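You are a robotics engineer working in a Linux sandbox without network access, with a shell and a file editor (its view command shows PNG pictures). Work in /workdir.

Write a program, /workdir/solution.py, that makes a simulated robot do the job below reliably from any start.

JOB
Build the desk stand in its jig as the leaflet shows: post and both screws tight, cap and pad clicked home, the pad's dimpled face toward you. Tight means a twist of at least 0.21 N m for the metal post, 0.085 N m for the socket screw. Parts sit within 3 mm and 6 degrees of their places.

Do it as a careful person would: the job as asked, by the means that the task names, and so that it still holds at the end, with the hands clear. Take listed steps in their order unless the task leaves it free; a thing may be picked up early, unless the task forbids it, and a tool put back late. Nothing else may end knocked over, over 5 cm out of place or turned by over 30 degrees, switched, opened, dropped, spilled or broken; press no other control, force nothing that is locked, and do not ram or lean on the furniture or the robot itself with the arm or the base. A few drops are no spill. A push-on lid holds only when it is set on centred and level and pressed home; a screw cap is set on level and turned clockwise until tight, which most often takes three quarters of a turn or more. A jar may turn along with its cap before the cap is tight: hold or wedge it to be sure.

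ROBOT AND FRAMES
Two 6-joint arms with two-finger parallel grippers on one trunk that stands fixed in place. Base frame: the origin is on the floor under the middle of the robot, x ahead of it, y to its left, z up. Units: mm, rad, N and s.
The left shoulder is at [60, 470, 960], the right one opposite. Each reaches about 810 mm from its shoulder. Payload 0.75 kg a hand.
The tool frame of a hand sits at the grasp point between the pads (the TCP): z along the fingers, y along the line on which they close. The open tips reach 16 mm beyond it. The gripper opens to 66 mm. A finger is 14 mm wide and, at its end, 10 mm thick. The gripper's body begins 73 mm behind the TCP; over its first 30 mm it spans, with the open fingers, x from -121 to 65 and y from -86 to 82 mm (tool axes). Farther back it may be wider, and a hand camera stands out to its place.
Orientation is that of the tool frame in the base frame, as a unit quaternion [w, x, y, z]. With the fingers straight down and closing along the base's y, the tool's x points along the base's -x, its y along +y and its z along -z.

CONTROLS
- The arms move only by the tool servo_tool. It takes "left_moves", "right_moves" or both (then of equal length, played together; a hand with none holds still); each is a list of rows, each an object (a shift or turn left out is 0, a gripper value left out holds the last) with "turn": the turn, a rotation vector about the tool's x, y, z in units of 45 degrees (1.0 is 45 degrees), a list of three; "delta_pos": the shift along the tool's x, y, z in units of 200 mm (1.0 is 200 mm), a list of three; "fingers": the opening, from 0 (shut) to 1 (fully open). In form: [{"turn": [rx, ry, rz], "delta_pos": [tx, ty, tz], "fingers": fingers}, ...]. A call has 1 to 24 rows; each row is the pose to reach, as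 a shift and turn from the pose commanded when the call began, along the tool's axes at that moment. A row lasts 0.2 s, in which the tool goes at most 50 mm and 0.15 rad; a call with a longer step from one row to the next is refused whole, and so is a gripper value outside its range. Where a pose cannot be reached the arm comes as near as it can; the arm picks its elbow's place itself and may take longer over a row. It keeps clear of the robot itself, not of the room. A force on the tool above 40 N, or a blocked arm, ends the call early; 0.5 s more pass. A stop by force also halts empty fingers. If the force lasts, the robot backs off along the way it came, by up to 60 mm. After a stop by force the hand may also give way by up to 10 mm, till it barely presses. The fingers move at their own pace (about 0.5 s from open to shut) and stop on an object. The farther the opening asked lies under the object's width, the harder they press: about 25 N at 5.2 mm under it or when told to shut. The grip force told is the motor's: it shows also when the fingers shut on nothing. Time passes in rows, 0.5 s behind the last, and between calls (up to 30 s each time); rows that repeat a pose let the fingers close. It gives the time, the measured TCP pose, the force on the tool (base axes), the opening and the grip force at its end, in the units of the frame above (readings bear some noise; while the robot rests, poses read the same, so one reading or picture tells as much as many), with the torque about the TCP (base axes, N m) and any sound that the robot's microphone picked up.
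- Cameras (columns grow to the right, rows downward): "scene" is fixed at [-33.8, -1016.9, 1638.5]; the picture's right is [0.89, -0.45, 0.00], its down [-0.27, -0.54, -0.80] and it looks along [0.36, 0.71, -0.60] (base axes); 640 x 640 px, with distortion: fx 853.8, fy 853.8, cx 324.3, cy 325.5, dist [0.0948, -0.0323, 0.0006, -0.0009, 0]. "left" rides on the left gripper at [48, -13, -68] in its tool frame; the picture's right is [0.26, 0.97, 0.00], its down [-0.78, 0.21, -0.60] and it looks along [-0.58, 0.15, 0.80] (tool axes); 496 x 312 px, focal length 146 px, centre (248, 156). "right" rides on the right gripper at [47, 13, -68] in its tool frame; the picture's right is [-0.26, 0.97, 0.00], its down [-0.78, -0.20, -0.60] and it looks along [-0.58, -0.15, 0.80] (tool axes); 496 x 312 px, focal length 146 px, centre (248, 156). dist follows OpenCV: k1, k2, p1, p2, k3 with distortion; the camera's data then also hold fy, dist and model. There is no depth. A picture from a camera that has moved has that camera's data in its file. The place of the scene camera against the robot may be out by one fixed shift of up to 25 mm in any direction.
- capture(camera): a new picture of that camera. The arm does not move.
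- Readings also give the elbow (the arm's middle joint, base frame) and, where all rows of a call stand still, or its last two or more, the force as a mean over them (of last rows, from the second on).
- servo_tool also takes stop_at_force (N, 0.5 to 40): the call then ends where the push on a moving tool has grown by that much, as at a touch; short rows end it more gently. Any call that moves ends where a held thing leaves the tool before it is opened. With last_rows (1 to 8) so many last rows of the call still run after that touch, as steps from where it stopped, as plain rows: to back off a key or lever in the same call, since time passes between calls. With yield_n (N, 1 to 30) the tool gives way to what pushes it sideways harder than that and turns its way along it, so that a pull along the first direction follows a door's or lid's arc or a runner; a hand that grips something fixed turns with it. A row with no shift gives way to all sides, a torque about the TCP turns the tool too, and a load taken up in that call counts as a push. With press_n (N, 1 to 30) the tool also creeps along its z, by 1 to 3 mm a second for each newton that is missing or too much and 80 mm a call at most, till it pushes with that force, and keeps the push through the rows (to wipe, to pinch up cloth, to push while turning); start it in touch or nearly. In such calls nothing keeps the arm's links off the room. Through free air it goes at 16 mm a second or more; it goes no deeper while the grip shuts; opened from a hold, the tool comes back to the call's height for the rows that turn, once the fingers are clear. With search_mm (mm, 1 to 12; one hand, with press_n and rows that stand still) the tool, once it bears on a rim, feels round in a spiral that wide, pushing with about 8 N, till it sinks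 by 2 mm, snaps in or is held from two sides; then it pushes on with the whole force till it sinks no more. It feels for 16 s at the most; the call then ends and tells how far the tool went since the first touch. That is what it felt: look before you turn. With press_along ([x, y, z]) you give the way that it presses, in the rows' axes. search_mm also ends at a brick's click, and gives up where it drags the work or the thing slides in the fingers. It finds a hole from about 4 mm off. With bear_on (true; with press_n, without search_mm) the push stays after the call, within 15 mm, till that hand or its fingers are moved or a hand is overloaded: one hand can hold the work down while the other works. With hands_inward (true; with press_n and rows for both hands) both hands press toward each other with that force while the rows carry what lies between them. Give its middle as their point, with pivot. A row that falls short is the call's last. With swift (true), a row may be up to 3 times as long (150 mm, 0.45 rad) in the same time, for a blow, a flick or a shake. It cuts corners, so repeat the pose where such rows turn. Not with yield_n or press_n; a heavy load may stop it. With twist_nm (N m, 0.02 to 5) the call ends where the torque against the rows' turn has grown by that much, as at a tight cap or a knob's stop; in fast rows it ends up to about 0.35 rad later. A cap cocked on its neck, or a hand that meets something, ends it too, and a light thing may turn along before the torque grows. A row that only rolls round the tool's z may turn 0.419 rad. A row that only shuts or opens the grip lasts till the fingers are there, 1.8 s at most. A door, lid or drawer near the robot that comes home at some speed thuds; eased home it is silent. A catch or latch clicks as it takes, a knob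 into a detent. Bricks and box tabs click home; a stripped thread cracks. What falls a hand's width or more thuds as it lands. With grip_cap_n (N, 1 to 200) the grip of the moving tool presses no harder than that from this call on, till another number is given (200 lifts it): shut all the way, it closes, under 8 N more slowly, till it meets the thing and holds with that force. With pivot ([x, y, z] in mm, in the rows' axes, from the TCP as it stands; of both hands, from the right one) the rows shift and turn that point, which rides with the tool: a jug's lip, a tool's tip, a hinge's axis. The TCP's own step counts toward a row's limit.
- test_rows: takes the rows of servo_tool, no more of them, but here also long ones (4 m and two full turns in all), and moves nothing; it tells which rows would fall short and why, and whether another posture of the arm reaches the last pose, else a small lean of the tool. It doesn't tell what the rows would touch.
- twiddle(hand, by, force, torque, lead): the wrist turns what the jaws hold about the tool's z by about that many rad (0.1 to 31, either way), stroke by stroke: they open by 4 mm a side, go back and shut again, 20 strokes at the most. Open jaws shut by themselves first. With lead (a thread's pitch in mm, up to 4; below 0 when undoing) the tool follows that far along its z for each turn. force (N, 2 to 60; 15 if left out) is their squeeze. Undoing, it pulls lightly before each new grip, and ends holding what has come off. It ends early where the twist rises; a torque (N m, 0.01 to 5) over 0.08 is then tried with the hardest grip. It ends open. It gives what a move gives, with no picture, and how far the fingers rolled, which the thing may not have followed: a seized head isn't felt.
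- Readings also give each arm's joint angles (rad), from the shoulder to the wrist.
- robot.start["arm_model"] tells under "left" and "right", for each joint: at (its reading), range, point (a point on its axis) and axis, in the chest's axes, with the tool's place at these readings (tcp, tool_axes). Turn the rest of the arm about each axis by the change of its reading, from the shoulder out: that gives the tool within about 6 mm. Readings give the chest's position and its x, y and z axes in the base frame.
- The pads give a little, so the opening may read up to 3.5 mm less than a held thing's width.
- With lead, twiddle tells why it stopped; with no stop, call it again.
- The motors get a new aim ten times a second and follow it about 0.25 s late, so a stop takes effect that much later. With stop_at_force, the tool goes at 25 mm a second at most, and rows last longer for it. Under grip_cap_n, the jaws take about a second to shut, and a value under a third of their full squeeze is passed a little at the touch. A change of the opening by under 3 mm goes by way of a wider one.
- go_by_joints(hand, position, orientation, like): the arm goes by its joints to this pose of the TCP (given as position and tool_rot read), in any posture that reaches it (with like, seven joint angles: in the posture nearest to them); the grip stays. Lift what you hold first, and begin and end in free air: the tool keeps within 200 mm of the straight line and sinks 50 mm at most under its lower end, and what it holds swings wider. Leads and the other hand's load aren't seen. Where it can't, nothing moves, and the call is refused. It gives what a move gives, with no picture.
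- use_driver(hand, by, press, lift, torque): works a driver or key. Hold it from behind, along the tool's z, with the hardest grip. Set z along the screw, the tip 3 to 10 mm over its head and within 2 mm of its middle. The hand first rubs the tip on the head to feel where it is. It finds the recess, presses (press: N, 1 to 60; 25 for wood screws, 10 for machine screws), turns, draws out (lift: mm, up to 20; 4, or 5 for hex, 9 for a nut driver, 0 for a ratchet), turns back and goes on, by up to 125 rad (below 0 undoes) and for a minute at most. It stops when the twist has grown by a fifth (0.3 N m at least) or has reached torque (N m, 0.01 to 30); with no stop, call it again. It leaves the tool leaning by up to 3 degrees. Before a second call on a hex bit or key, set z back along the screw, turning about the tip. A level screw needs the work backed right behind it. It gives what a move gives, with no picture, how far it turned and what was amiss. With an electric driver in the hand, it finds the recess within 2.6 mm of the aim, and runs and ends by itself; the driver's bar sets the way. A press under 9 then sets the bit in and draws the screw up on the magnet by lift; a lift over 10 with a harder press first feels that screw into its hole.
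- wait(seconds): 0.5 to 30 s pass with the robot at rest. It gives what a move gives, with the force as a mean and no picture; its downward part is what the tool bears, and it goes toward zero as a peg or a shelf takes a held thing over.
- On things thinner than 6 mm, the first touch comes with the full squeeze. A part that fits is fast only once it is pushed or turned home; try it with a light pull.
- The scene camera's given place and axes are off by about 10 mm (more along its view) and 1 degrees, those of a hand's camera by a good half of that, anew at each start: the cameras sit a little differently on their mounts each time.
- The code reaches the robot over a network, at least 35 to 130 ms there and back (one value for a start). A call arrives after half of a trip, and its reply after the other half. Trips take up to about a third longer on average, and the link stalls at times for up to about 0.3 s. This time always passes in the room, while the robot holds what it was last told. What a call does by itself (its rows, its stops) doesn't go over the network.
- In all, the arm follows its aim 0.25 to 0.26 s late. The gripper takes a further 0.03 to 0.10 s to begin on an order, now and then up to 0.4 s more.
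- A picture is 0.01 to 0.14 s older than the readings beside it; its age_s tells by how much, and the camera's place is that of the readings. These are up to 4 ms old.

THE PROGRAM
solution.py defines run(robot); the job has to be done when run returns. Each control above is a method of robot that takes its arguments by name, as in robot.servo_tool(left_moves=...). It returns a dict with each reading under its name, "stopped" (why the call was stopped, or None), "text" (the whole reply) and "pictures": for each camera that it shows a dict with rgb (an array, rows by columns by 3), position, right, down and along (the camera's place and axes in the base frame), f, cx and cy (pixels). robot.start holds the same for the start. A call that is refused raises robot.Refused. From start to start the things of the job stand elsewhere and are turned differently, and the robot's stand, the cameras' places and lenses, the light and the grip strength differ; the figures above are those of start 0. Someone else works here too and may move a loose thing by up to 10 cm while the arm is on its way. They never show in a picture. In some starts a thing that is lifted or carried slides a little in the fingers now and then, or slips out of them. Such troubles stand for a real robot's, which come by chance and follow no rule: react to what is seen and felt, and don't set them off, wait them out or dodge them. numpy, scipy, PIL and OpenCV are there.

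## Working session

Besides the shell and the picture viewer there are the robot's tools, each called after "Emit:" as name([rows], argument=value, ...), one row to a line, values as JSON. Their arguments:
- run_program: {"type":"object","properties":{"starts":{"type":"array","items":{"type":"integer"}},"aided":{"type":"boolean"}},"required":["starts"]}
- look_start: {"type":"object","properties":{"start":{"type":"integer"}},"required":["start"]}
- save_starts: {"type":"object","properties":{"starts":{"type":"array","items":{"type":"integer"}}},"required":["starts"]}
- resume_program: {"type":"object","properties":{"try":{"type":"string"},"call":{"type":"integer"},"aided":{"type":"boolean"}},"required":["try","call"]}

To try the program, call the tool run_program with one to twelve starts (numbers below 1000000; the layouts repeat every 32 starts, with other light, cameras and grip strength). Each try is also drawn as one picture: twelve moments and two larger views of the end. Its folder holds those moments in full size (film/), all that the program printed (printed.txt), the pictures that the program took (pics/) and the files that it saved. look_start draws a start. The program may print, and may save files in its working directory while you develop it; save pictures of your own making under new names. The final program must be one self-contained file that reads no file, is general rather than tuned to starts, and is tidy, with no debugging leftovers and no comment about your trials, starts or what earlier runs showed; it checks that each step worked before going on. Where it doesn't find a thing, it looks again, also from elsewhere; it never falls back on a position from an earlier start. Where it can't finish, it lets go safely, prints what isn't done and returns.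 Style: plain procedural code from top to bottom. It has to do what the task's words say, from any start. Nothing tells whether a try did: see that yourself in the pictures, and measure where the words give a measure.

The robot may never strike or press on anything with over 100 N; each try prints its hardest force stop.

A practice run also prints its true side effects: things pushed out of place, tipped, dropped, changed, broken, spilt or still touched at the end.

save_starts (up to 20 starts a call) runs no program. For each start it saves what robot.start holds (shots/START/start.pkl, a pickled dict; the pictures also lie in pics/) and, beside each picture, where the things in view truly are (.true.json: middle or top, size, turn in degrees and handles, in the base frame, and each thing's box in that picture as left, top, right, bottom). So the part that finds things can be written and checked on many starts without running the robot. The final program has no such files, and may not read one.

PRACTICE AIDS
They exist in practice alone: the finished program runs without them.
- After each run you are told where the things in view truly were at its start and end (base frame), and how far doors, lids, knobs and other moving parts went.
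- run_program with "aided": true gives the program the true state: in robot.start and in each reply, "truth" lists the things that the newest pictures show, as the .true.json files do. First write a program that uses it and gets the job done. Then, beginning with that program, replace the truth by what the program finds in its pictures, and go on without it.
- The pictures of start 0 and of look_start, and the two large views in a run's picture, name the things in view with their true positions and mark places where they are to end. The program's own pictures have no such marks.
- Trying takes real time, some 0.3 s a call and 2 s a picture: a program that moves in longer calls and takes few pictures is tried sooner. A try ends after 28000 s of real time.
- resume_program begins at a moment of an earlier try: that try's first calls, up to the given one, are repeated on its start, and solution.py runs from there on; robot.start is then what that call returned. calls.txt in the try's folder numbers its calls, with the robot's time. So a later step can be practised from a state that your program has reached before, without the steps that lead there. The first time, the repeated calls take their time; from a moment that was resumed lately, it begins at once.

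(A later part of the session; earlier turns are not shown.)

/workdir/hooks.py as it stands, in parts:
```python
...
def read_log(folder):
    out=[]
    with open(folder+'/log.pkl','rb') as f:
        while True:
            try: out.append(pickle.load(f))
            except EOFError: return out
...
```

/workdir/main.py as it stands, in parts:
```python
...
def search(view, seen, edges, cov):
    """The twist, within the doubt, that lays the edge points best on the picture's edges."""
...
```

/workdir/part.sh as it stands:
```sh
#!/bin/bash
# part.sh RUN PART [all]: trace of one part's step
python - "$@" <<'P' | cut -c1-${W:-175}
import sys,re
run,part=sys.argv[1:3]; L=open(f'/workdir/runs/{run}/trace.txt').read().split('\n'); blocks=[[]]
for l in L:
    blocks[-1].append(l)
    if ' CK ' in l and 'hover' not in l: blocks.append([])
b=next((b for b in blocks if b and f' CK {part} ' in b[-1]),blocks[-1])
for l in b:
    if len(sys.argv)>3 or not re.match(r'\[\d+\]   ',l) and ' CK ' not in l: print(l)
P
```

View /workdir/v/a.png

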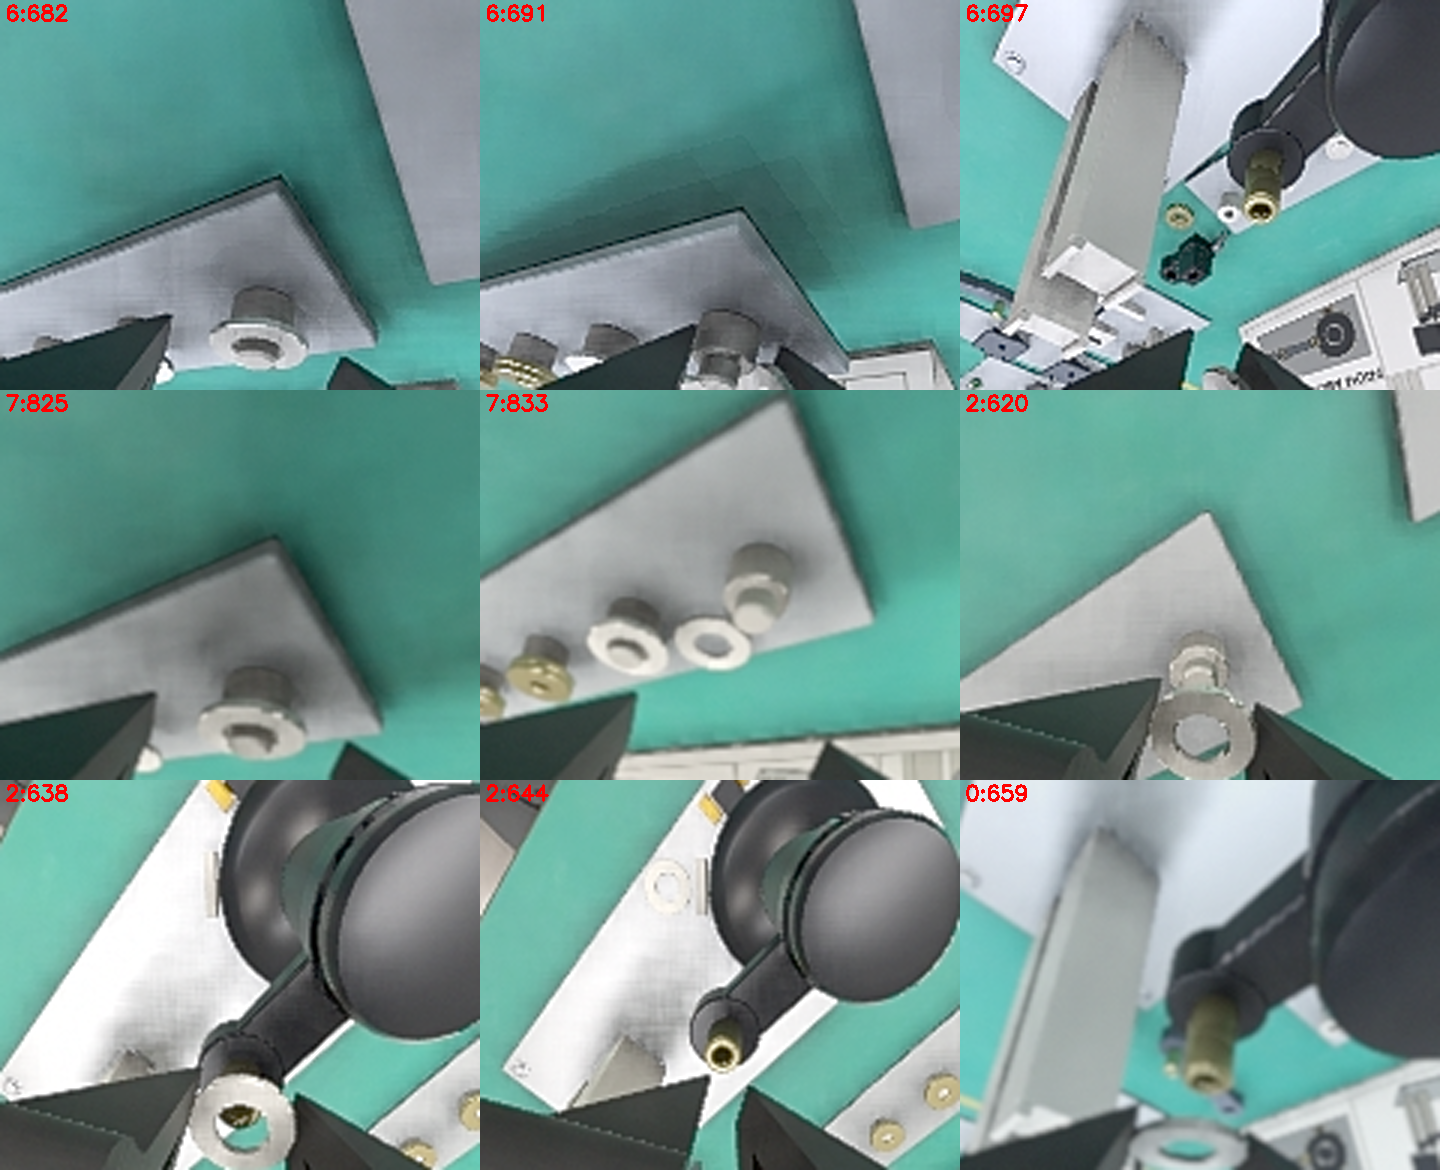

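```bash
cd /workdir; grep -h " pop" runs/039_start*/trace.txt | cut -c1-120 | head; W=150 ./part.sh 039_start0 screw1 all | head -120
```

```text
s6:3.9 s4:3.7 s4:3.4 [725] go_by_joints  pop F [-5.5, -3.7, 4.4] gap 17.0 (-1.5 -0.9 1.4)
s6:5.9 s6:1.8 [801] go_by_joints  pop F [-6.4, -9.6, 5.5] gap 16.6 (0.8 -0.6 2.4)
s6:7.1 s6:1.7 [848] wait  pop F [-3.2, -4.1, 4.4] gap 16.9 (0.4 -0.8 1.3)
s4:3.1 [987] go_by_joints  pop F [-2.8, -2.9, 6.1] gap 8.8 (0.6 0.4 5.6)
s4:3.1 [633] wait  pop F [0.7, -0.2, -0.5] gap 53.1 
[640] go_by_joints  pop F [-0.3, -1.2, 7.5] gap 2.2 (0.8 -0.5 22.9)
[1071] servo_tool  pop F [1.1, 1.0, 4.1] gap 9.0 
s6:6.1 s6:2.7 [744] go_by_joints  pop F [-4.5, -5.1, 3.9] gap 16.8 (-1.1 -0.2 1.0)
[808] PLAN screw1 left cost 6.6 tilt 36 w 9.6 
[811]   look l screw1:0.46
[813]   look l screw1:0.47
[813] approach screw1 True 0.47 est[498  25 750] err(-98.0 -102.4 -0.0) tilt 0
[815]   look l screw1:0.41
[821]   settle 2 (0.4 -0.1 0.6) trim (-1.0 0.2 0.4) stretch 504
[824]   look l screw1:0.35 in(13.5 -0.2 26.7) lean(-1.1 1.5) 
[824] pick screw1    gap 8.9 est[498  25 773] err(-98.0 -102.2 23.0) tilt 0
[826]   look l screw1:0.49 in(12.7 -0.3 27.5) lean(-0.9 -0.8) (-3.7 -1.7 28.0)
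[828]   look l screw1:0.43 in(12.4 -0.2 27.8) lean(0.1 -2.2) (-1.4 -0.0 12.5)
[828] bring screw1   (-1.4 -0.0 12.5) gap 8.9 est[416 -98 915] err(-180.5 -224.7 165.0) tilt 0
[828] CK screw1_hover 1248 2255
[834]   settle 2 (-0.6 1.2 -4.4) trim (0.5 -0.9 5.0) stretch 596
[835]   look l screw1:0.39 in(12.3 -0.3 27.9) lean(0.6 -2.7) (-0.7 -0.0 8.2)
[844]   settle 3 (0.2 0.3 -0.4) trim (-0.1 0.2 2.2) stretch 596
[845]   look l screw1:0.42 in(12.2 -0.3 28.0) lean(0.1 -2.3) (-0.1 -0.3 9.6)
[845] (-1.4 -0.0 12.5) lined (-0.1 -0.3 9.6)
s4:5.9 s5:3.9 [849] enter screw1 True  (-0.1 0.7 -0.3) gap 8.9 est[417 -97 902] err(-179.2 -223.6 152.2) tilt 0
[852]   look l screw1:0.43
[852] let_go screw1 True 0.43 lie(0.1 -0.2 -0.5 0.4 -0.2 74.9)  est[417 -97 902] err(-179.4 -224.4 151.9) tilt 0
[855]   look r screw1:0.62
[857]   look r screw1:0.64
[859]   look r screw1:0.59
[865]   settle 2 (-0.5 -0.3 -0.7) trim (-1.0 -0.4 0.4) stretch 543
[868] stroke 3.07 gap 8.5 F 25 d(1.0 0.9 -0.5) z 911.8 M 0.05 [('arm', [415, -65, 892], 4, -90), ('met', [415, -44, 850], 0, 77)]
[871]   look r screw1:0.58
[874]   settle 1 (-0.6 -0.0 0.2) trim (-0.7 -0.4 0.4) stretch 543
[877] stroke 3.06 gap 8.5 F 25 d(2.0 1.2 -0.9) z 913.0 M 0.00 [('arm', [415, -65, 892], 4, -90), ('met', [415, -44, 850], 0, 77)]
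[888]   settle 3 (-0.0 -0.0 0.0) trim (-0.8 -0.2 0.6) stretch 543
[891] stroke 3.06 gap 8.3 F 24 d(1.4 0.9 -0.6) z 912.5 M 0.04 [('arm', [415, -65, 892], 4, -90), ('met', [415, -44, 850], 0, 77)]
[894]   look r screw1:0.60
[903]   settle 3 (-0.0 0.0 -0.7) trim (-0.6 -0.6 1.3) stretch 543
[906] stroke 3.07 gap 8.4 F 26 d(1.2 0.6 -0.6) z 911.7 M -0.02 [('arm', [416, -65, 892], 4, -89), ('met', [415, -44, 850], 0, 77)]
[917]   settle 3 (-0.2 0.1 -0.5) trim (-0.5 -0.6 0.7) stretch 543
[920] stroke 3.06 gap 8.6 F 25 d(2.4 0.5 -1.4) z 911.8 M -0.01 [('arm', [416, -65, 892], 4, -89), ('met', [415, -45, 850], 0, 77)]
[923]   look r screw1:0.59
[926]   settle 1 (0.5 -0.2 0.2) trim (-0.7 -0.5 0.6) stretch 543
[929] stroke 3.06 gap 8.6 F 24 d(0.9 0.9 -0.3) z 911.7 M 0.01 [('arm', [416, -65, 892], 4, -89), ('met', [415, -44, 850], 0, 77)]
[932]   look r screw1:0.58
[935]   settle 1 (0.2 -0.3 0.4) trim (-0.8 -0.3 0.4) stretch 543
[938] stroke 3.06 gap 7.8 F 25 d(1.6 1.1 -0.5) z 912.2 M -0.00 [('arm', [416, -65, 892], 4, -89), ('met', [415, -44, 850], 0, 77)]
[952]   settle 4 (-0.3 -0.1 2.6) trim (-1.1 -2.0 -5.0) stretch 543
[953] !! Trouble: the fingers missed the screw1
[957]   look r screw1:0.59
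[959]   look r screw1:0.63
[961]   look r screw1:0.59
[970]   settle 3 (0.4 -0.2 -0.7) trim (-0.9 -0.3 0.8) stretch 543
[973] stroke 3.06 gap 8.4 F 24 d(1.3 1.3 -0.7) z 911.1 M 0.02 [('arm', [416, -65, 892], 4, -88), ('met', [415, -44, 850], 0, 77)]
[978]   settle 1 (-0.4 0.1 -0.8) trim (-0.7 -0.3 1.2) stretch 543
[981] stroke 3.07 gap 8.5 F 25 d(1.6 1.0 -0.5) z 910.7 M 0.02 [('arm', [415, -65, 892], 3, -89), ('met', [415, -44, 850], 0, 77)]
[984]   look r screw1:0.65
[987]   settle 1 (0.1 -0.4 0.8) trim (-0.7 -0.1 0.8) stretch 542
[990] stroke 3.07 gap 8.4 F 25 d(0.2 3.4 0.1) z 909.4 M 0.03 [('arm', [415, -65, 892], 3, -90), ('met', [415, -45, 850], 0, 77)]
[993]   look r screw1:0.55
[1002]   settle 3 (0.2 -0.2 0.5) trim (-0.7 -0.3 0.2) stretch 542
[1005] stroke 3.06 gap 8.0 F 25 d(1.8 2.8 -0.0) z 911.7 M 0.03 [('arm', [416, -66, 892], 1, -90), ('met', [415, -45, 850], 0, 77)]
[1008]   look r screw1:0.59
[1011]   settle 1 (-0.0 0.3 -0.2) trim (-0.7 -0.4 0.3) stretch 542
[1014] stroke 3.06 gap 7.8 F 25 d(1.1 2.6 0.2) z 911.8 M 0.11 [('arm', [415, -66, 892], 0, -90), ('met', [415, -45, 850], 0, 77)]
[1017]   look r screw1:0.61
[1020]   settle 1 (0.4 -0.5 -0.7) trim (-1.0 -0.1 0.7) stretch 542
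[1022] stroke 0.78 gap 9.0 F 25 d(-0.6 0.9 -0.3) z 911.6 M 0.09 [('arm', [416, -66, 892], 1, -90), ('met', [416, -45, 850], 0, 77)]
[1030] wind_up 0.070 False 0.08 0.08 0.06 0.01 0.09 0.07 0.06
[1033]   look r screw1:0.60
[1036]   settle 1 (-0.1 -0.2 -0.0) trim (-0.9 0.0 0.7) stretch 542
[1038] stroke 0.78 gap 8.1 F 25 d(-0.8 0.2 -0.2) z 912.3 M 0.15 [('arm', [416, -65, 892], 0, -90), ('met', [416, -45, 850], 0, 77)]
[1043] wind_up 0.070 True 0.19 0.15 0.14 0.09
[1046]   look r screw1:0.65
[1058]   settle 4 (0.8 0.8 0.8) trim (-0.4 -0.2 1.7) stretch 542
[1060] stroke 0.78 gap 8.1 F 25 d(-0.4 0.6 -0.4) z 913.4 M 0.12 [('arm', [416, -65, 892], 0, -91), ('met', [416, -45, 850], 0, 77)]
[1065] wind_up 0.070 True 0.18 0.11 0.11 0.11
[1068]   look r screw1:0.62
[1074]   settle 2 (-0.3 -0.5 -0.3) trim (-1.0 -0.2 0.1) stretch 542
[1076] stroke 0.79 gap 7.6 F 25 d(-1.0 0.4 -0.0) z 912.2 M 0.07 [('arm', [416, -65, 892], 0, -91), ('met', [416, -45, 850], 0, 77)]
[1081] wind_up 0.070 True 0.14 0.15 0.17 0.11
[1084]   look r screw1:0.55
[1084] tighten screw1    est[416 -97 899] err(-180.1 -223.7 148.5) tilt 0
[1084] CK screw1 1607 2749
```

```bash
cd /workdir; python - <<'E'
import hooks
for s in (0,1,2,4,6,7,9,10,11):
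    L=hooks.read_log('runs/039_start%d'%s); out=[]
    for i,(n,name,k,r) in enumerate(L):
        if r and r.get('heard'):
            def cap(rng):
                for j in rng:
                    if 0<=j<len(L):
                        for t in L[j][3].get('truth') or []:
                            if t['name']=='post cap' and L[j][1]=='capture': return t['centre'][2],t['tilt']
            out.append(f"{n}:{r['heard']}{cap(range(i,i-200,-1))}{cap(range(i,i+200))}")
    print(s,' '.join(out).replace('.0',''))
L=hooks.read_log('runs/039_start0')
print([r['text'] for n,name,k,r in L if n==725][0])
E
```

```text
0 626:snap(913, 4)(905, 0) 725:pop(905, 0)(906, 1) 1459:snap(906, 0)(906, 0)
1 692:snap(912, 4)(905, 0) 801:pop(905, 0)(906, 1) 1087:thud(906, 1)(906, 1)
2 596:snap(916, 1)(905, 0) 640:pop(905, 0)(906, 0) 642:thud(905, 0)(906, 0)
4 835:snap(916, 3)(905, 0) 1071:pop(905, 0)(906, 1)
6 671:snap(915, 4)(905, 0) 692:thud(905, 0)(905, 0)
7 815:snap(916, 3)(905, 0)
9 611:snap(918, 3)(905, 0) 744:pop(905, 0)(906, 1)
10 711:snap(915, 4)(905, 0) 848:pop(905, 0)(905, 3) 849:snap(905, 0)(905, 3) 987:pop(905, 3)(906, 2) 1327:thud(906, 2)(906, 1)
11 588:snap(914, 4)(905, 0) 633:pop(905, 0)(906, 2) 1616:snap(906, 0)(906, 0) 1774:thud, thud(939, 16)(758, 180)
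time: 1094.8
left_position: [264.9, 471.3, 1054.0]
left_tool_rot: [-0.008, -0.006, 1.0, -0.005]
left_force: [0.9, -0.4, -0.3]
left_moment: [0.0, -0.02, 0.05]
left_finger_gap: 38.2
left_gripper_force: 0.1
left_joint angles: [-0.017, -0.503, 0.0, 2.066, 0.01, 1.593, -0.005]
left_elbow: [-33.9, 470.1, 1252.2]
right_position: [414.9, -131.6, 912.0]
right_tool_rot: [0.049, -0.684, 0.723, 0.081]
right_force: [-5.5, -3.7, 4.4]
right_moment: [-0.08, -0.14, -0.03]
right_finger_gap: 17.0
right_gripper_force: 24.7
right_joint angles: [0.693, 0.463, 0.0, 1.428, 0.183, 1.171, -0.888]
right_elbow: [203.4, -349.7, 1204.8]
chest position: [-0.2, -0.0, 960.0]
chest axes: [[1.0, 0.0, 0.0001], [0.0, 1.0, 0.0], [-0.0001, 0.0, 1.0]]
heard: pop
```

```bash
cd /workdir
W=150 ./part.sh 039_start1 screw1 all | sed -n '1,48p'; T=sock python mp.py 1:930 934 940 947 957 1033 1053 1089 1092
```

```text
[906] PLAN screw1 right cost 1.7 tilt 0 w 9.6 
[908]   look r screw1:0.48
[910]   look r screw1:0.46
[910] approach screw1 True 0.46 est[ 519 -232  750] err(-5.5 -5.6 0.0) tilt 0
[912]   look r screw1:0.46
[912]   settle 0 (0.5 -0.1 0.6) trim (-0.9 -0.3 -1.0) stretch 520
[915]   look r screw1:0.37 in(2.7 0.1 29.4) lean(-1.3 -2.3) 
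[915] pick screw1    gap 8.7 est[ 520 -231  776] err(-4.6 -5.0 -0.3) tilt 0
[917]   look r screw1:0.42 in(2.3 0.1 29.2) lean(-0.2 -2.3) (0.6 1.5 33.6)
[919]   look r screw1:0.43 in(2.3 0.1 29.1) lean(-0.5 -1.8) (1.4 -0.0 15.9)
[919] bring screw1   (1.4 -0.0 15.9) gap 8.7 est[366 -47 918] err(-1.9 -1.2 1.0) tilt 2
[919] CK screw1_hover 1461 2352
[925]   settle 2 (1.0 0.1 0.1) trim (-1.0 -0.6 0.7) stretch 563
[926]   look r screw1:0.40 in(2.6 0.1 29.0) lean(0.2 -1.1) (2.1 -0.2 12.0)
[932]   settle 2 (0.3 -0.3 -0.3) trim (-1.0 -0.6 1.1) stretch 561
[933]   look r screw1:0.37 in(2.7 0.1 29.0) lean(-0.0 -1.1) (1.4 -0.1 12.0)
[936]   settle 1 (-0.1 -0.1 0.5) trim (-0.9 -0.6 0.8) stretch 561
[937]   look r screw1:0.37 in(2.8 0.1 28.9) lean(0.4 -1.1) (0.9 -0.3 12.0)
[937] (1.4 -0.0 15.9) lined (0.9 -0.3 12.0)
s4:1.7 [940]   look r screw1:0.43 in(2.8 0.2 28.8) lean(0.5 -1.0) (0.8 -0.5 10.0)
[946]   settle 2 (-0.4 0.2 -0.2) trim (-0.9 -0.4 1.0) stretch 561
[947] SLID 0.40>0.51 screw1:0.51 in(5.3 0.5 29.2) lean(1.9 -0.5) (-1.3 -1.8 9.2) est[363 -49 912] err(-4.9 -3.6 1.2) tilt 2
[956]   settle 3 (0.4 0.6 1.3) trim (-0.9 -0.8 0.8) stretch 560
[957] SLID 0.28>0.39 screw1:0.34 in(9.1 1.3 29.5) lean(8.3 8.5) (-1.5 -2.1 11.1) est[363 -49 914] err(-7.0 -6.0 0.1) tilt 1
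[963]   settle 2 (-0.2 -0.0 0.8) trim (-0.6 -0.4 0.3) stretch 516
[964]   look r screw1:0.23 in(9.1 1.3 29.5) lean(0.4 -0.7) (0.6 -0.3 12.2)
[964] (0.8 -0.5 10.0) lined (0.6 -0.3 12.2)
s4:3.3 s3:3.0 s3:0.8 [971]   look r screw1:0.28 in(9.3 1.4 28.4) lean(2.1 1.4) (0.5 -0.8 6.8)
[977]   settle 2 (1.1 0.4 1.5) trim (-1.3 -0.1 -0.0) stretch 507
[978]   look r screw1:0.37 in(9.5 1.4 27.9) lean(-0.6 -1.9) (2.3 -0.1 11.6)
[987]   settle 3 (-0.3 0.5 0.4) trim (-0.4 -0.6 0.5) stretch 512
[988]   look r screw1:0.31 in(9.6 1.4 27.6) lean(-0.2 -1.6) (0.9 0.2 12.0)
[997]   settle 3 (-0.1 0.3 0.1) trim (-0.6 -0.8 0.4) stretch 515
[998]   look r screw1:0.34 in(9.5 1.3 27.4) lean(-0.5 -1.4) (1.5 -0.0 12.5)
[998] (0.5 -0.8 6.8) lined (1.5 -0.0 12.5)
s4:4.3 s4:0.4 [1003]   look r screw1:0.29 in(9.5 1.4 27.1) lean(-0.7 -2.0) (1.6 -0.4 7.8)
[1006]   settle 1 (-0.1 -0.0 -0.6) trim (-0.6 -0.8 0.7) stretch 520
[1007]   look r screw1:0.30 in(10.8 1.5 26.3) lean(2.1 1.9) (-0.8 -0.9 9.3)
[1013]   settle 2 (-0.1 -0.1 0.7) trim (-0.9 -0.2 0.0) stretch 508
[1014]   look r screw1:0.33 in(10.8 1.5 26.1) lean(-0.4 -1.2) (0.0 0.2 10.5)
[1023]   settle 3 (-0.2 -0.2 0.7) trim (-1.0 -0.1 1.1) stretch 510
[1024]   look r screw1:0.29 in(10.8 1.4 26.0) lean(-0.4 -1.0) (-0.4 0.0 11.5)
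[1024] (1.6 -0.4 7.8) lined (-0.4 0.0 11.5)
s4:2.7 s3:0.2 [1029]   look r screw1:0.37 in(8.5 1.3 27.0) lean(-3.0 -5.5) (1.0 2.1 8.6)
[1032]   settle 1 (-0.2 0.4 -0.1) trim (-0.9 -0.3 1.2) stretch 529
[1033] SLID 0.25>0.40 screw1:0.41 in(11.1 2.2 26.2) lean(9.0 10.8) (-1.2 -2.9 10.3) est[363 -50 913] err(-8.3 -7.9 3.9) tilt 7
[1042]   settle 3 (-0.5 -0.7 -1.5) trim (-0.3 0.2 1.2) stretch 475
[1043]   look r screw1:0.40 in(10.9 2.4 26.0) lean(0.8 -0.7) (-0.1 -1.7 8.4)
039_start1 933 [('socket sc', [369, -45, 922], 2, -45)]
039_start1 933 [('socket sc', [369, -45, 922], 2, -45)]
039_start1 940 [('socket sc', [368, -46, 921], 2, -45)]
039_start1 947 [('socket sc', [368, -45, 920], 2, -45)]
039_start1 957 [('socket sc', [370, -43, 923], 1, -45)]
039_start1 1033 [('socket sc', [371, -42, 919], 7, -40)]
039_start1 1053 [('socket sc', [371, -42, 920], 22, -36)]
039_start1 1089 [('socket sc', [440, -2, 754], 78, -152)]
039_start1 1092 [('socket sc', [440, -2, 754], 78, -152)]
```

View /workdir/v/a.png

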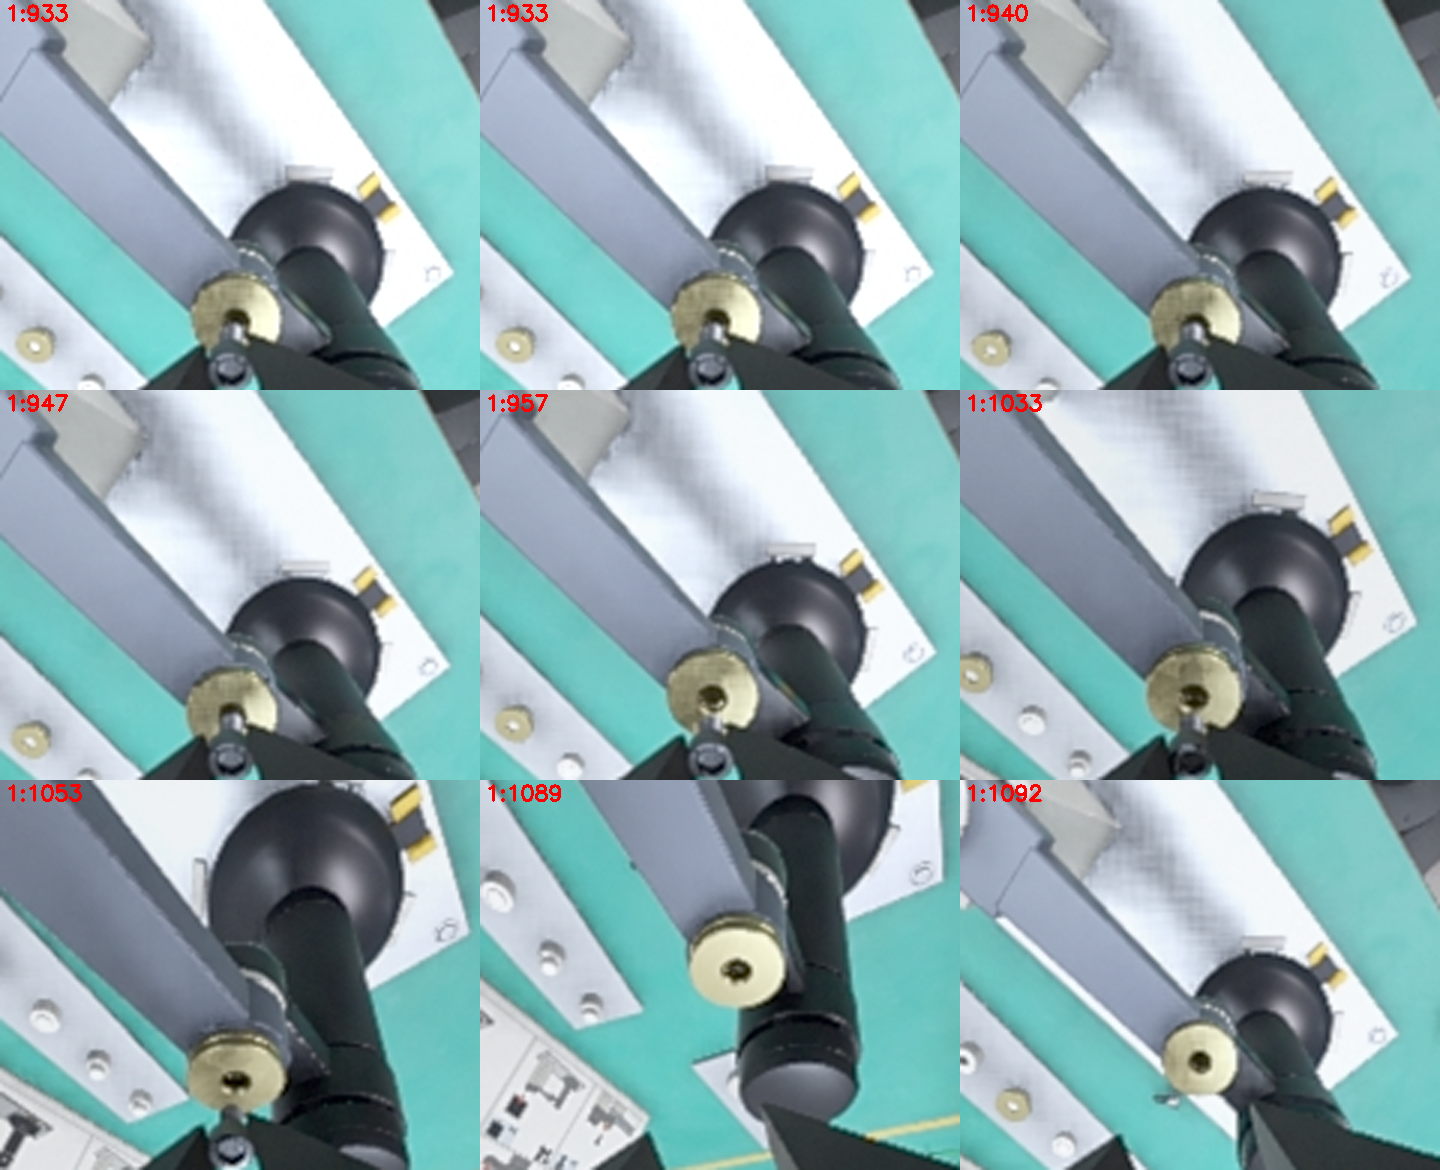

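```bash
cd /workdir; cat > rel.py <<'E'
"""dev only: rel.py RUN A B key1,key2: truth of things at captures"""
import sys,hooks
run,a,b,keys=sys.argv[1:5]
for n,name,k,r in hooks.read_log('runs/'+run):
    if int(a)<=n<=int(b) and name=='capture':
        print(n,' '.join('%s%s t%d y%d'%(t['name'][:5],[round(c) for c in t['centre']],t['tilt'],t['yaw']) for t in r.get('truth') or [] if any(x in t['name'] for x in keys.split(',')) and t['centre'][2]>float((sys.argv+[800])[5])).replace(', ',' '))
E
python rel.py 039_start1 915 980 sock,brass,collar; echo; W=150 ./part.sh 039_start9 screw1 all | sed -n '1,40p'; python rel.py 039_start9 850 960 sock,brass,collar
```

```text
915 arm c[366 -15 892] t3 y-88 brass[367 -46 907] t1 y-90
917 arm c[366 -15 892] t3 y-88 brass[367 -46 907] t1 y-90 socke[368 -45 944] t2 y-46
919 arm c[366 -15 892] t3 y-88 brass[367 -46 907] t1 y-90 socke[368 -46 926] t2 y-46
926 arm c[366 -15 892] t3 y-88 brass[367 -46 907] t1 y-90 socke[369 -45 922] t2 y-45
933 arm c[366 -15 892] t3 y-88 brass[367 -46 907] t1 y-90 socke[369 -45 922] t2 y-45
937 arm c[366 -15 892] t3 y-88 brass[367 -46 907] t1 y-90 socke[368 -45 922] t2 y-45
940 arm c[366 -15 892] t3 y-88 brass[367 -46 907] t1 y-90 socke[368 -46 921] t2 y-45
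947 arm c[366 -15 892] t3 y-88 brass[367 -46 907] t1 y-90 socke[368 -45 920] t2 y-45
957 arm c[366 -15 892] t3 y-88 brass[367 -46 907] t1 y-90 socke[370 -43 923] t1 y-45
964 arm c[366 -15 892] t4 y-87 brass[367 -45 907] t1 y-90 socke[371 -42 925] t11 y-43
971 arm c[366 -15 892] t4 y-87 brass[368 -45 906] t2 y-90 socke[371 -42 918] t11 y-43
978 arm c[366 -15 892] t4 y-87 brass[368 -45 907] t1 y-90 socke[372 -42 923] t14 y-43

[836] PLAN screw1 right cost 1.4 tilt 12 w 9.6 
[838]   look r screw1:0.52
[840]   look r tray:0.12 screw1:0.53
[840] approach screw1 True 0.53 est[ 466 -182  750] err(-1.9 47.1 -0.0) tilt 0
[842]   look r tray:0.06 screw1:0.50
[857]   settle 5 (0.3 -0.1 -0.3) trim (-1.4 -0.3 0.6) stretch 544
[860]   look r tray:0.06 screw1:0.53 in(0.1 -0.0 29.7) lean(-0.5 -0.2) 
[860] pick screw1    gap 8.5 est[ 467 -182  776] err(-1.1 47.0 25.9) tilt 0
[862]   look r screw1:0.51 in(-0.1 -0.1 29.8) lean(-1.0 -1.6) (-0.1 -0.3 34.2)
[864] SLID 0.40>0.50 screw1:0.51 in(-3.3 -0.0 30.3) lean(-2.5 -7.4) (1.6 4.6 14.8) est[367 -91 918] err(-100.8 137.8 168.0) tilt 0
[864] bring screw1   (1.6 4.6 14.8) gap 8.5 est[367 -91 918] err(-100.8 137.8 168.0) tilt 0
[864] CK screw1_hover 1338 2401
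[870]   settle 2 (0.2 -0.2 -1.5) trim (-0.7 -0.9 1.0) stretch 573
[871]   look r screw1:0.36 in(-2.9 0.1 30.4) lean(-0.4 -1.8) (1.8 0.9 10.8)
[874]   settle 1 (-0.2 0.0 0.6) trim (-0.6 -0.9 0.7) stretch 573
[875]   look r screw1:0.46 in(-3.0 0.1 30.7) lean(-0.6 -1.5) (1.4 1.7 11.0)
[881]   settle 2 (0.0 -0.2 0.4) trim (-0.5 -1.1 0.8) stretch 574
[882]   look r screw1:0.47 in(-3.1 0.1 30.7) lean(-0.5 -1.3) (1.5 1.5 11.2)
[882] (1.6 4.6 14.8) lined (1.5 1.5 11.2)
s4:4.2 s4:4.1 s4:2.4 s2:-0.1 [891]   look r screw1:0.49 in(-3.2 0.0 30.4) lean(-0.5 -1.9) (1.1 1.4 0.9)
[897]   settle 2 (-0.3 0.1 0.2) trim (-0.8 -1.1 0.7) stretch 578
[898]   look r screw1:0.57 in(-3.7 -0.1 30.3) lean(-1.2 -3.1) (1.5 2.1 10.3)
[907]   settle 3 (-0.1 -0.3 -0.8) trim (-0.3 -1.0 2.9) stretch 583
[908]   look r screw1:0.60 in(-3.9 -0.2 30.1) lean(-0.4 -2.6) (1.3 1.5 9.8)
[917]   settle 3 (-0.2 -0.1 2.0) trim (-0.1 -0.9 1.0) stretch 585
[918]   look r screw1:0.56 in(-3.8 -0.2 29.7) lean(-0.6 -2.4) (1.2 1.6 12.5)
[918] (1.1 1.4 0.9) lined (1.2 1.6 12.5)
s4:6.9 s6:4.4 s3:0.2 s2:0.0 [927]   look r screw1:0.60 in(-3.6 -0.2 29.4) lean(-0.0 -1.6) (0.7 1.5 1.1)
[933]   settle 2 (-0.3 -0.1 0.4) trim (-0.4 -0.9 0.6) stretch 589
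[934]   look r screw1:0.63 in(-3.4 -0.1 28.9) lean(-0.7 -2.0) (1.8 1.5 10.7)
[940]   settle 2 (-0.2 -0.3 -0.8) trim (-0.5 -0.6 1.6) stretch 590
[941]   look r screw1:0.53 in(-3.4 -0.1 28.7) lean(-0.4 -1.6) (1.6 1.6 9.9)
[950]   settle 3 (-0.2 -0.8 -0.6) trim (-0.7 -0.5 1.5) stretch 591
[951]   look r screw1:0.59 in(-3.2 -0.1 28.4) lean(-0.3 -1.5) (1.7 1.0 9.6)
[951] (0.7 1.5 1.1) lined (1.7 1.0 9.6)
s4:4.6 s5:2.7 s3:0.1 [958]   look r screw1:0.62 in(-3.6 -0.1 28.3) lean(-0.0 -1.8) (0.5 2.3 1.7)
[964]   settle 2 (0.4 0.2 1.3) trim (-0.6 -1.0 1.7) stretch 593
[965]   look r screw1:0.47 in(-3.5 -0.1 28.3) lean(-0.6 -1.3) (1.4 2.4 10.8)
[974]   settle 3 (0.4 0.2 2.7) trim (-0.7 -0.2 1.0) stretch 594
[975]   look r screw1:0.44 in(-3.5 -0.1 28.3) lean(-0.7 -1.4) (1.5 2.5 13.0)
860 arm c[365 -65 892] t3 y-90 brass[365 -96 907] t1 y-91
862 arm c[365 -65 892] t3 y-90 brass[365 -96 907] t1 y-91
864 arm c[365 -65 892] t3 y-90 brass[365 -96 907] t1 y-91
871 arm c[365 -65 892] t3 y-90 brass[365 -96 907] t1 y-91
875 arm c[365 -65 892] t3 y-90 brass[365 -96 907] t1 y-91
882 arm c[365 -65 892] t3 y-90 brass[365 -96 907] t1 y-91
891 arm c[367 -64 892] t0 y-83 brass[367 -96 908] t2 y-86
898 arm c[367 -64 892] t1 y-83 brass[367 -96 908] t2 y-86
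908 arm c[367 -64 892] t1 y-83 brass[367 -96 908] t2 y-86
918 arm c[367 -64 892] t1 y-83 brass[367 -96 908] t2 y-86
927 arm c[367 -64 892] t0 y-84 brass[367 -96 908] t2 y-86
934 arm c[367 -64 892] t0 y-84 brass[366 -96 908] t2 y-86
941 arm c[367 -64 892] t0 y-84 brass[366 -96 908] t2 y-86
951 arm c[367 -64 892] t0 y-84 brass[366 -96 908] t2 y-86
958 arm c[367 -64 892] t0 y-84 brass[367 -95 908] t3 y-87
```

```bash
cd /workdir; cat > summ.py <<'E'
"""dev only: summ.py RUN: per part and start: seconds/pecks/wiggles/settle tries/flags"""
import sys,re,glob,os
runs=sorted((r for p in sys.argv[1:] for r in glob.glob(f'runs/{p}_start*')),key=lambda r:(r[:8],int(r.split('start')[1])))
tab={};names=[]
for r in runs:
    if not os.path.exists(r+'/trace.txt'): continue
    t0=0;cur=[]
    for l in open(r+'/trace.txt').read().split('\n')+['[0] CK (end) 0']:
        cur.append(l); m=re.search(r' CK (\S+) (\d+)',l)
        if m and 'hover' not in l:
            s='\n'.join(cur); cur=[]; name=m[1]; t=int(m[2])
            if name not in names: names.append(name)
            hand=re.findall(r'PLAN \S+ (\w)\S* cost \S+ tilt (\d+)',s)
            tab[r,name]='%s %s%s%s%s%s%s'%(t-t0 if t else '',hand[-1][0]+hand[-1][1] if hand else '','p%d'%s.count('lined') if s.count('lined')>1 else '','w%d'%s.count('wiggle') if 'wiggle' in s else '','R'*s.count('set_down'),'S'*min(2,s.count('SLID')),'!'*s.count('!! T')); t0=t
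runs=[r for r in runs if any(k[0]==r for k in tab)]
print(' '*9+''.join('%-14s'%r.split('start')[1] for r in runs))
for n in sorted(names,key=lambda n:n=='(end)'): print('%-9s'%n+''.join('%-14s'%tab.get((r,n),'') for r in runs))
E
python summ.py 039
```

```text
         0             1             2             4             6             7             9             10            11            
find_all 140           192           106           195           125           142           134           181           190           
clear_jig0             185           63 l0R        134 l6R       49 r0R        0             0             171           0             
foot     125 l24p2w1   76 l6w1       67 l0         72 l12w1      72 l24w1      129 l18p2w3S  135 l12       58 l18        99 l24w1      
weight1  77 l18        74 l6         79 l0         70 l12w1      90 l18w1      281 l18p4w6R! 94 l12        62 l18        88 l18w2      
weight2  70 l18        73 l6         56 l0         71 l12        80 l18w1      70 l18        73 l12        60 l18        82 l24w2      
dome     92 l24w1      67 l6w1       94 l0p2w1     272 l12p4w2R! 79 l18w3      79 l18        58 l12        77 l18        100 l24       
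post     226 l24       197 l6        186 l6        210 l18       241 l30w1     226 l24w1     228 r12       256 l24       227 l36       
sleeve   103 l24       80 l6S        62 l18        96 l18w1      90 l24        98 l30        98 l30        88 l24w1      81 l24        
collar   62 r6         129 r12R      76 r24S       91 r0         80 r12        75 r12        69 r12        75 r6         74 r6         
cap      62 r6         74 r6         80 r24        61 r0         66 r12        59 r6         78 r6w1       75 r6         62 r6         
nylon1   78 l36        65 l24        66 l6!        64 l30        37 l36!                     67 l30        108 l36p2     134 l36p4     
arm      65 r12        92 r12        76 r6w1       59 r0         81 r0w1                     140 r12R      76 r0         117 r0p2w1    
cup1     44 r30        61 r24        77 l18        56 r24                                    61 r24        63 r30        82 r24p2      
nylon2   68 r36        73 r30                      47 r36                                    62 r30p2      72 r36S       65 r24p2S     
screw1   395 l36!                                  314 l24                                                               402 r12p4     
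holder   87 r24                                    64 r12                                                                75 r6         
cup2     66 r24                                    57 r18                                                                64 r18        
screw2   319 r0R                                                                                                         350 r24       
pad      79 r0                                                                                                                         
withdraw 10                                                                                                                            
(end)                   r12p6SS!!     l24!          r12!!!        r6!!!         l36!          r12p18SS!!!!  r6p18SS!!!!   r0p4R!!      
```

```bash
cd /workdir; W=160 ./part.sh 039_start10 screw1 | cut -c1-160 | head -60; python rel.py 039_start10 1040 1340 sock,brass | awk 'NR%3==1' | head -30
```

```text
[950] PLAN screw1 right cost 2.1 tilt 6 w 9.6 
[954] approach screw1 True 0.67 est[321  31 750] err(0.2 2.9 -0.0) tilt 0
[965] pick screw1    gap 8.8 est[320  32 776] err(0.7 4.4 -0.2) tilt 0
[969] bring screw1   (0.4 -0.7 15.1) gap 8.8 est[416 -94 918] err(2.8 3.2 -1.5) tilt 3
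[980] (0.4 -0.7 15.1) lined (0.1 0.7 11.5)
s4:1.9 [983]   look r screw1:0.44 in(4.3 -0.0 29.9) lean(-0.1 -0.9) (0.1 0.8 9.1)
[984] (0.1 0.8 9.1) lined (0.0 0.6 8.7)
s4:3.1 [987] go_by_joints  pop F [-2.8, -2.9, 6.1] gap 8.8 (0.6 0.4 5.6)
s3:0.8 [989]   look r screw1:0.45 in(4.3 -0.1 30.0) lean(0.2 -0.7) (1.4 0.9 4.6)
[1006] (1.4 0.9 4.6) lined (0.9 0.9 9.5)
s4:2.6 s3:2.1 s2:0.1 [1013]   look r screw1:0.45 in(4.3 -0.1 30.3) lean(0.2 -0.9) (0.7 1.3 4.7)
[1020] (0.7 1.3 4.7) lined (-0.5 0.9 8.9)
s4:2.5 s2:1.7 [1025]   look r screw1:0.43 in(4.2 -0.2 30.4) lean(0.1 -1.2) (-0.7 1.2 4.7)
[1032] (-0.7 1.2 4.7) lined (0.3 -0.3 9.1)
s4:1.2 [1035]   look r screw1:0.45 in(4.1 -0.2 30.6) lean(0.1 -1.5) (0.3 -0.2 7.7)
[1053] (0.3 -0.2 7.7) lined (1.0 1.8 10.1)
s4:1.9 [1056]   look r screw1:0.49 in(4.3 -0.2 30.8) lean(-0.1 -1.9) (0.8 1.8 8.1)
[1060] (0.8 1.8 8.1) lined (-0.5 0.6 9.7)
s4:3.0 s3:1.4 [1065] SLID 0.42>0.50 screw1:0.44 in(5.7 -0.2 30.1) lean(5.5 3.0) (-1.6 -0.9 5.8) est[416 -93 908] err(1.5 1.6 -2.5) tilt 3
[1082] (-1.6 -0.9 5.8) lined (1.3 0.1 9.1)
s4:2.0 s2:1.1 [1087]   look r screw1:0.41 in(4.9 -0.3 31.3) lean(0.3 -1.9) (1.9 0.8 5.7)
[1101] (1.9 0.8 5.7) lined (-0.3 2.3 9.5)
s4:2.6 s3:2.3 s2:0.4 [1108] SLID 0.46>0.54 screw1:0.52 in(4.4 -0.7 31.9) lean(3.1 0.1) (-0.0 1.8 4.3) est[417 -91 906] err(2.5 3.3 -4.2) tilt 3
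[1108] enter screw1 False  (-0.0 1.8 4.3) gap 8.6 est[417 -91 906] err(2.5 3.3 -4.2) tilt 3
[1112] bring screw1   (-0.3 -0.3 15.5) gap 8.6 est[417 -93 917] err(3.4 3.8 -4.1) tilt 4
[1136] (-0.3 -0.3 15.5) lined (0.3 1.3 12.4)
s4:2.1 s2:4.3 s4:2.2 s2:0.1 [1145]   look r screw1:0.45 in(2.8 -0.9 32.9) lean(1.5 -2.3) (0.4 1.3 3.8)
[1160] (0.4 1.3 3.8) lined (0.0 0.7 9.8)
s4:3.1 s3:3.0 s3:0.3 [1167]   look r screw1:0.49 in(3.1 -0.8 33.2) lean(1.6 -2.8) (0.9 1.6 3.6)
[1191] (0.9 1.6 3.6) lined (0.6 1.0 9.8)
s4:2.8 s3:3.1 s3:-0.1 [1198]   look r screw1:0.48 in(3.4 -0.7 33.3) lean(1.3 -2.7) (2.2 1.1 3.9)
[1219] (2.2 1.1 3.9) lined (-0.7 1.4 9.5)
s4:2.5 s3:3.2 s3:0.0 [1226]   look r screw1:0.42 in(3.2 -0.7 33.3) lean(1.1 -2.9) (-0.5 1.7 3.6)
[1247] (-0.5 1.7 3.6) lined (1.1 0.4 12.1)
s4:3.6 s4:4.5 s5:0.6 [1254]   look r screw1:0.43 in(2.5 -0.9 33.6) lean(1.0 -2.6) (1.7 0.1 3.7)
[1268] (1.7 0.1 3.7) lined (1.0 1.8 9.7)
s4:4.3 s4:1.8 [1273]   look r screw1:0.51 in(2.4 -0.9 33.7) lean(0.8 -3.1) (1.3 1.6 3.5)
[1294] (1.3 1.6 3.5) lined (-0.8 1.2 11.1)
s4:2.3 s2:3.8 s4:1.0 [1301]   look r screw1:0.52 in(2.3 -1.0 33.7) lean(0.2 -3.2) (0.0 1.3 3.7)
[1319] (0.0 1.3 3.7) lined (0.8 0.8 10.0)
s4:2.3 s2:2.4 s2:1.8 [1326]   look r screw1:0.46 in(2.3 -1.0 33.8) lean(1.0 -2.9) (1.8 0.8 3.6)
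[1327] go_by_joints  thud F [0.3, 1.5, -3.2] gap 8.6 (1.8 0.8 3.6)
[1343] (1.8 0.8 3.6) lined (0.0 2.7 13.0)
s4:2.2 s2:4.1 s4:3.8 s4:2.7 [1351] enter screw1 True  (0.8 2.1 0.2) gap 8.5 est[419 -90 901] err(4.3 3.8 -5.6) tilt 3
[1354] let_go screw1 True 0.54 lie(0.7 -0.9 -1.3 2.0 0.4 45.3)  est[418 -93 899] err(38.6 3.8 145.2) tilt 78
[1364] !! Trouble: the fingers missed the screw1
[1376] !! Trouble: the fingers missed the screw1
[1388] !! Trouble: the fingers missed the screw1
[1400] !! Trouble: the fingers missed the screw1
[1400] !! ENOUGH troubles

1042 brass[411 -92 907] t8 y-87 socke[415 -94 923] t3 y-28
1056 brass[411 -92 907] t8 y-87 socke[415 -94 922] t2 y-28
1072 brass[412 -92 907] t6 y-87 socke[416 -95 922] t6 y-28
1094 brass[412 -92 907] t7 y-87 socke[415 -94 925] t4 y-29
1110 brass[412 -92 907] t8 y-87 socke[418 -99 949] t5 y-29
1126 brass[412 -92 907] t8 y-87 socke[414 -96 928] t5 y-29
1152 brass[412 -92 907] t8 y-87 socke[415 -95 925] t4 y-29
1167 brass[413 -92 907] t5 y-87 socke[416 -95 919] t4 y-30
1191 brass[413 -92 907] t7 y-87 socke[416 -96 925] t4 y-29
1215 brass[412 -93 907] t9 y-87 socke[415 -95 925] t3 y-30
1233 brass[412 -93 907] t9 y-88 socke[416 -97 925] t3 y-30
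1254 brass[412 -93 907] t4 y-88 socke[417 -97 919] t4 y-30
1273 brass[412 -93 907] t4 y-88 socke[416 -95 919] t4 y-30
1294 brass[410 -94 907] t10 y-89 socke[414 -96 926] t3 y-30
1312 brass[409 -93 907] t12 y-89 socke[416 -96 926] t4 y-30
1333 socke[414 -95 927] t4 y-31
```

```bash
cd /workdir; W=160 ./part.sh 039_start10 cup1 all| tail -n 14; python rel.py 039_start10 860 1030 brass,collar,swivel | awk 'NR%2==1' | head -30; python mp.py 10:885 893 896 969 983 989 1013 1056 1312
```

```text
[870]   look r cup1:0.61 in(7.0 0.1 18.1) lean(0.5 0.4) (-1.5 1.4 12.6)
[870] bring cup1   (-1.5 1.4 12.6) gap 20.6 est[414 -91 916] err(2.2 3.0 -1.4) tilt 0
[870] CK cup1_hover 1318 2300
[876]   settle 2 (-0.9 0.0 -0.1) trim (-0.4 -0.2 0.2) stretch 441
[877]   look r cup1:0.52 in(6.8 0.1 18.3) lean(0.0 0.6) (-0.8 0.4 8.3)
[883]   settle 2 (-0.1 0.1 0.7) trim (-0.7 -0.2 -0.4) stretch 441
[884]   look r cup1:0.57 in(6.7 0.1 18.4) lean(-0.5 0.8) (-0.5 0.4 9.0)
[887]   settle 1 (-0.3 -0.3 -0.9) trim (-0.5 -0.0 0.0) stretch 440
[888]   look r cup1:0.56 in(6.7 0.1 18.5) lean(-0.9 1.1) (-0.7 0.4 8.2)
[888] (-1.5 1.4 12.6) lined (-0.7 0.4 8.2)
s4:4.9 s4:2.5 s2:0.2 [894] enter cup1 True  (-0.3 -0.0 0.6) gap 20.6 est[415 -92 904] err(3.5 2.6 -1.4) tilt 2
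[897]   look r cup1:0.55
[897] let_go cup1 True 0.55 lie(-0.4 -0.8 -0.2 0.7 -0.0 0.4)  est[415 -92 903] err(2.9 3.0 -1.4) tilt 5
[897] CK cup1 1350 2336
866 arm c[415 -65 892] t3 y-90 swive[415 -139 907] t1 y-90
870 arm c[415 -65 892] t3 y-90 swive[415 -139 907] t1 y-90 brass[412 -94 920] t0 y-89
884 arm c[415 -65 892] t3 y-90 swive[415 -139 907] t1 y-90 brass[413 -95 916] t1 y-89
897 arm c[415 -65 892] t3 y-90 swive[415 -139 907] t1 y-90 brass[412 -95 908] t5 y-89
901 arm c[415 -65 892] t3 y-90 swive[415 -139 907] t1 y-90 brass[412 -95 908] t5 y-89
915 arm c[415 -65 892] t3 y-90 swive[415 -139 907] t1 y-90 brass[412 -95 908] t5 y-89
919 arm c[415 -65 892] t3 y-90 swive[415 -139 907] t1 y-90 brass[412 -95 908] t5 y-89
933 arm c[415 -65 892] t3 y-90 swive[415 -139 907] t1 y-90 brass[411 -92 908] t7 y-87
950 arm c[415 -65 892] t3 y-90 swive[415 -140 907] t1 y-90 brass[410 -92 908] t7 y-87
954 arm c[415 -65 892] t3 y-90 swive[415 -140 907] t1 y-90 brass[410 -92 908] t7 y-87
965 arm c[415 -65 892] t3 y-90 swive[415 -140 907] t1 y-90 brass[410 -92 908] t7 y-87
969 arm c[415 -65 892] t3 y-90 swive[415 -140 907] t1 y-90 brass[410 -92 908] t7 y-87
980 arm c[415 -65 892] t3 y-90 swive[415 -140 907] t1 y-90 brass[410 -92 908] t7 y-87
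984 arm c[415 -65 892] t3 y-90 swive[415 -140 907] t1 y-90 brass[410 -92 908] t7 y-87
996 arm c[415 -65 892] t4 y-89 swive[415 -139 907] t1 y-91 brass[411 -92 907] t6 y-87
1013 arm c[415 -65 892] t4 y-89 swive[415 -139 907] t2 y-91 brass[411 -92 907] t5 y-86
1025 arm c[416 -65 892] t4 y-89 swive[416 -139 907] t2 y-91 brass[411 -92 907] t6 y-86
```

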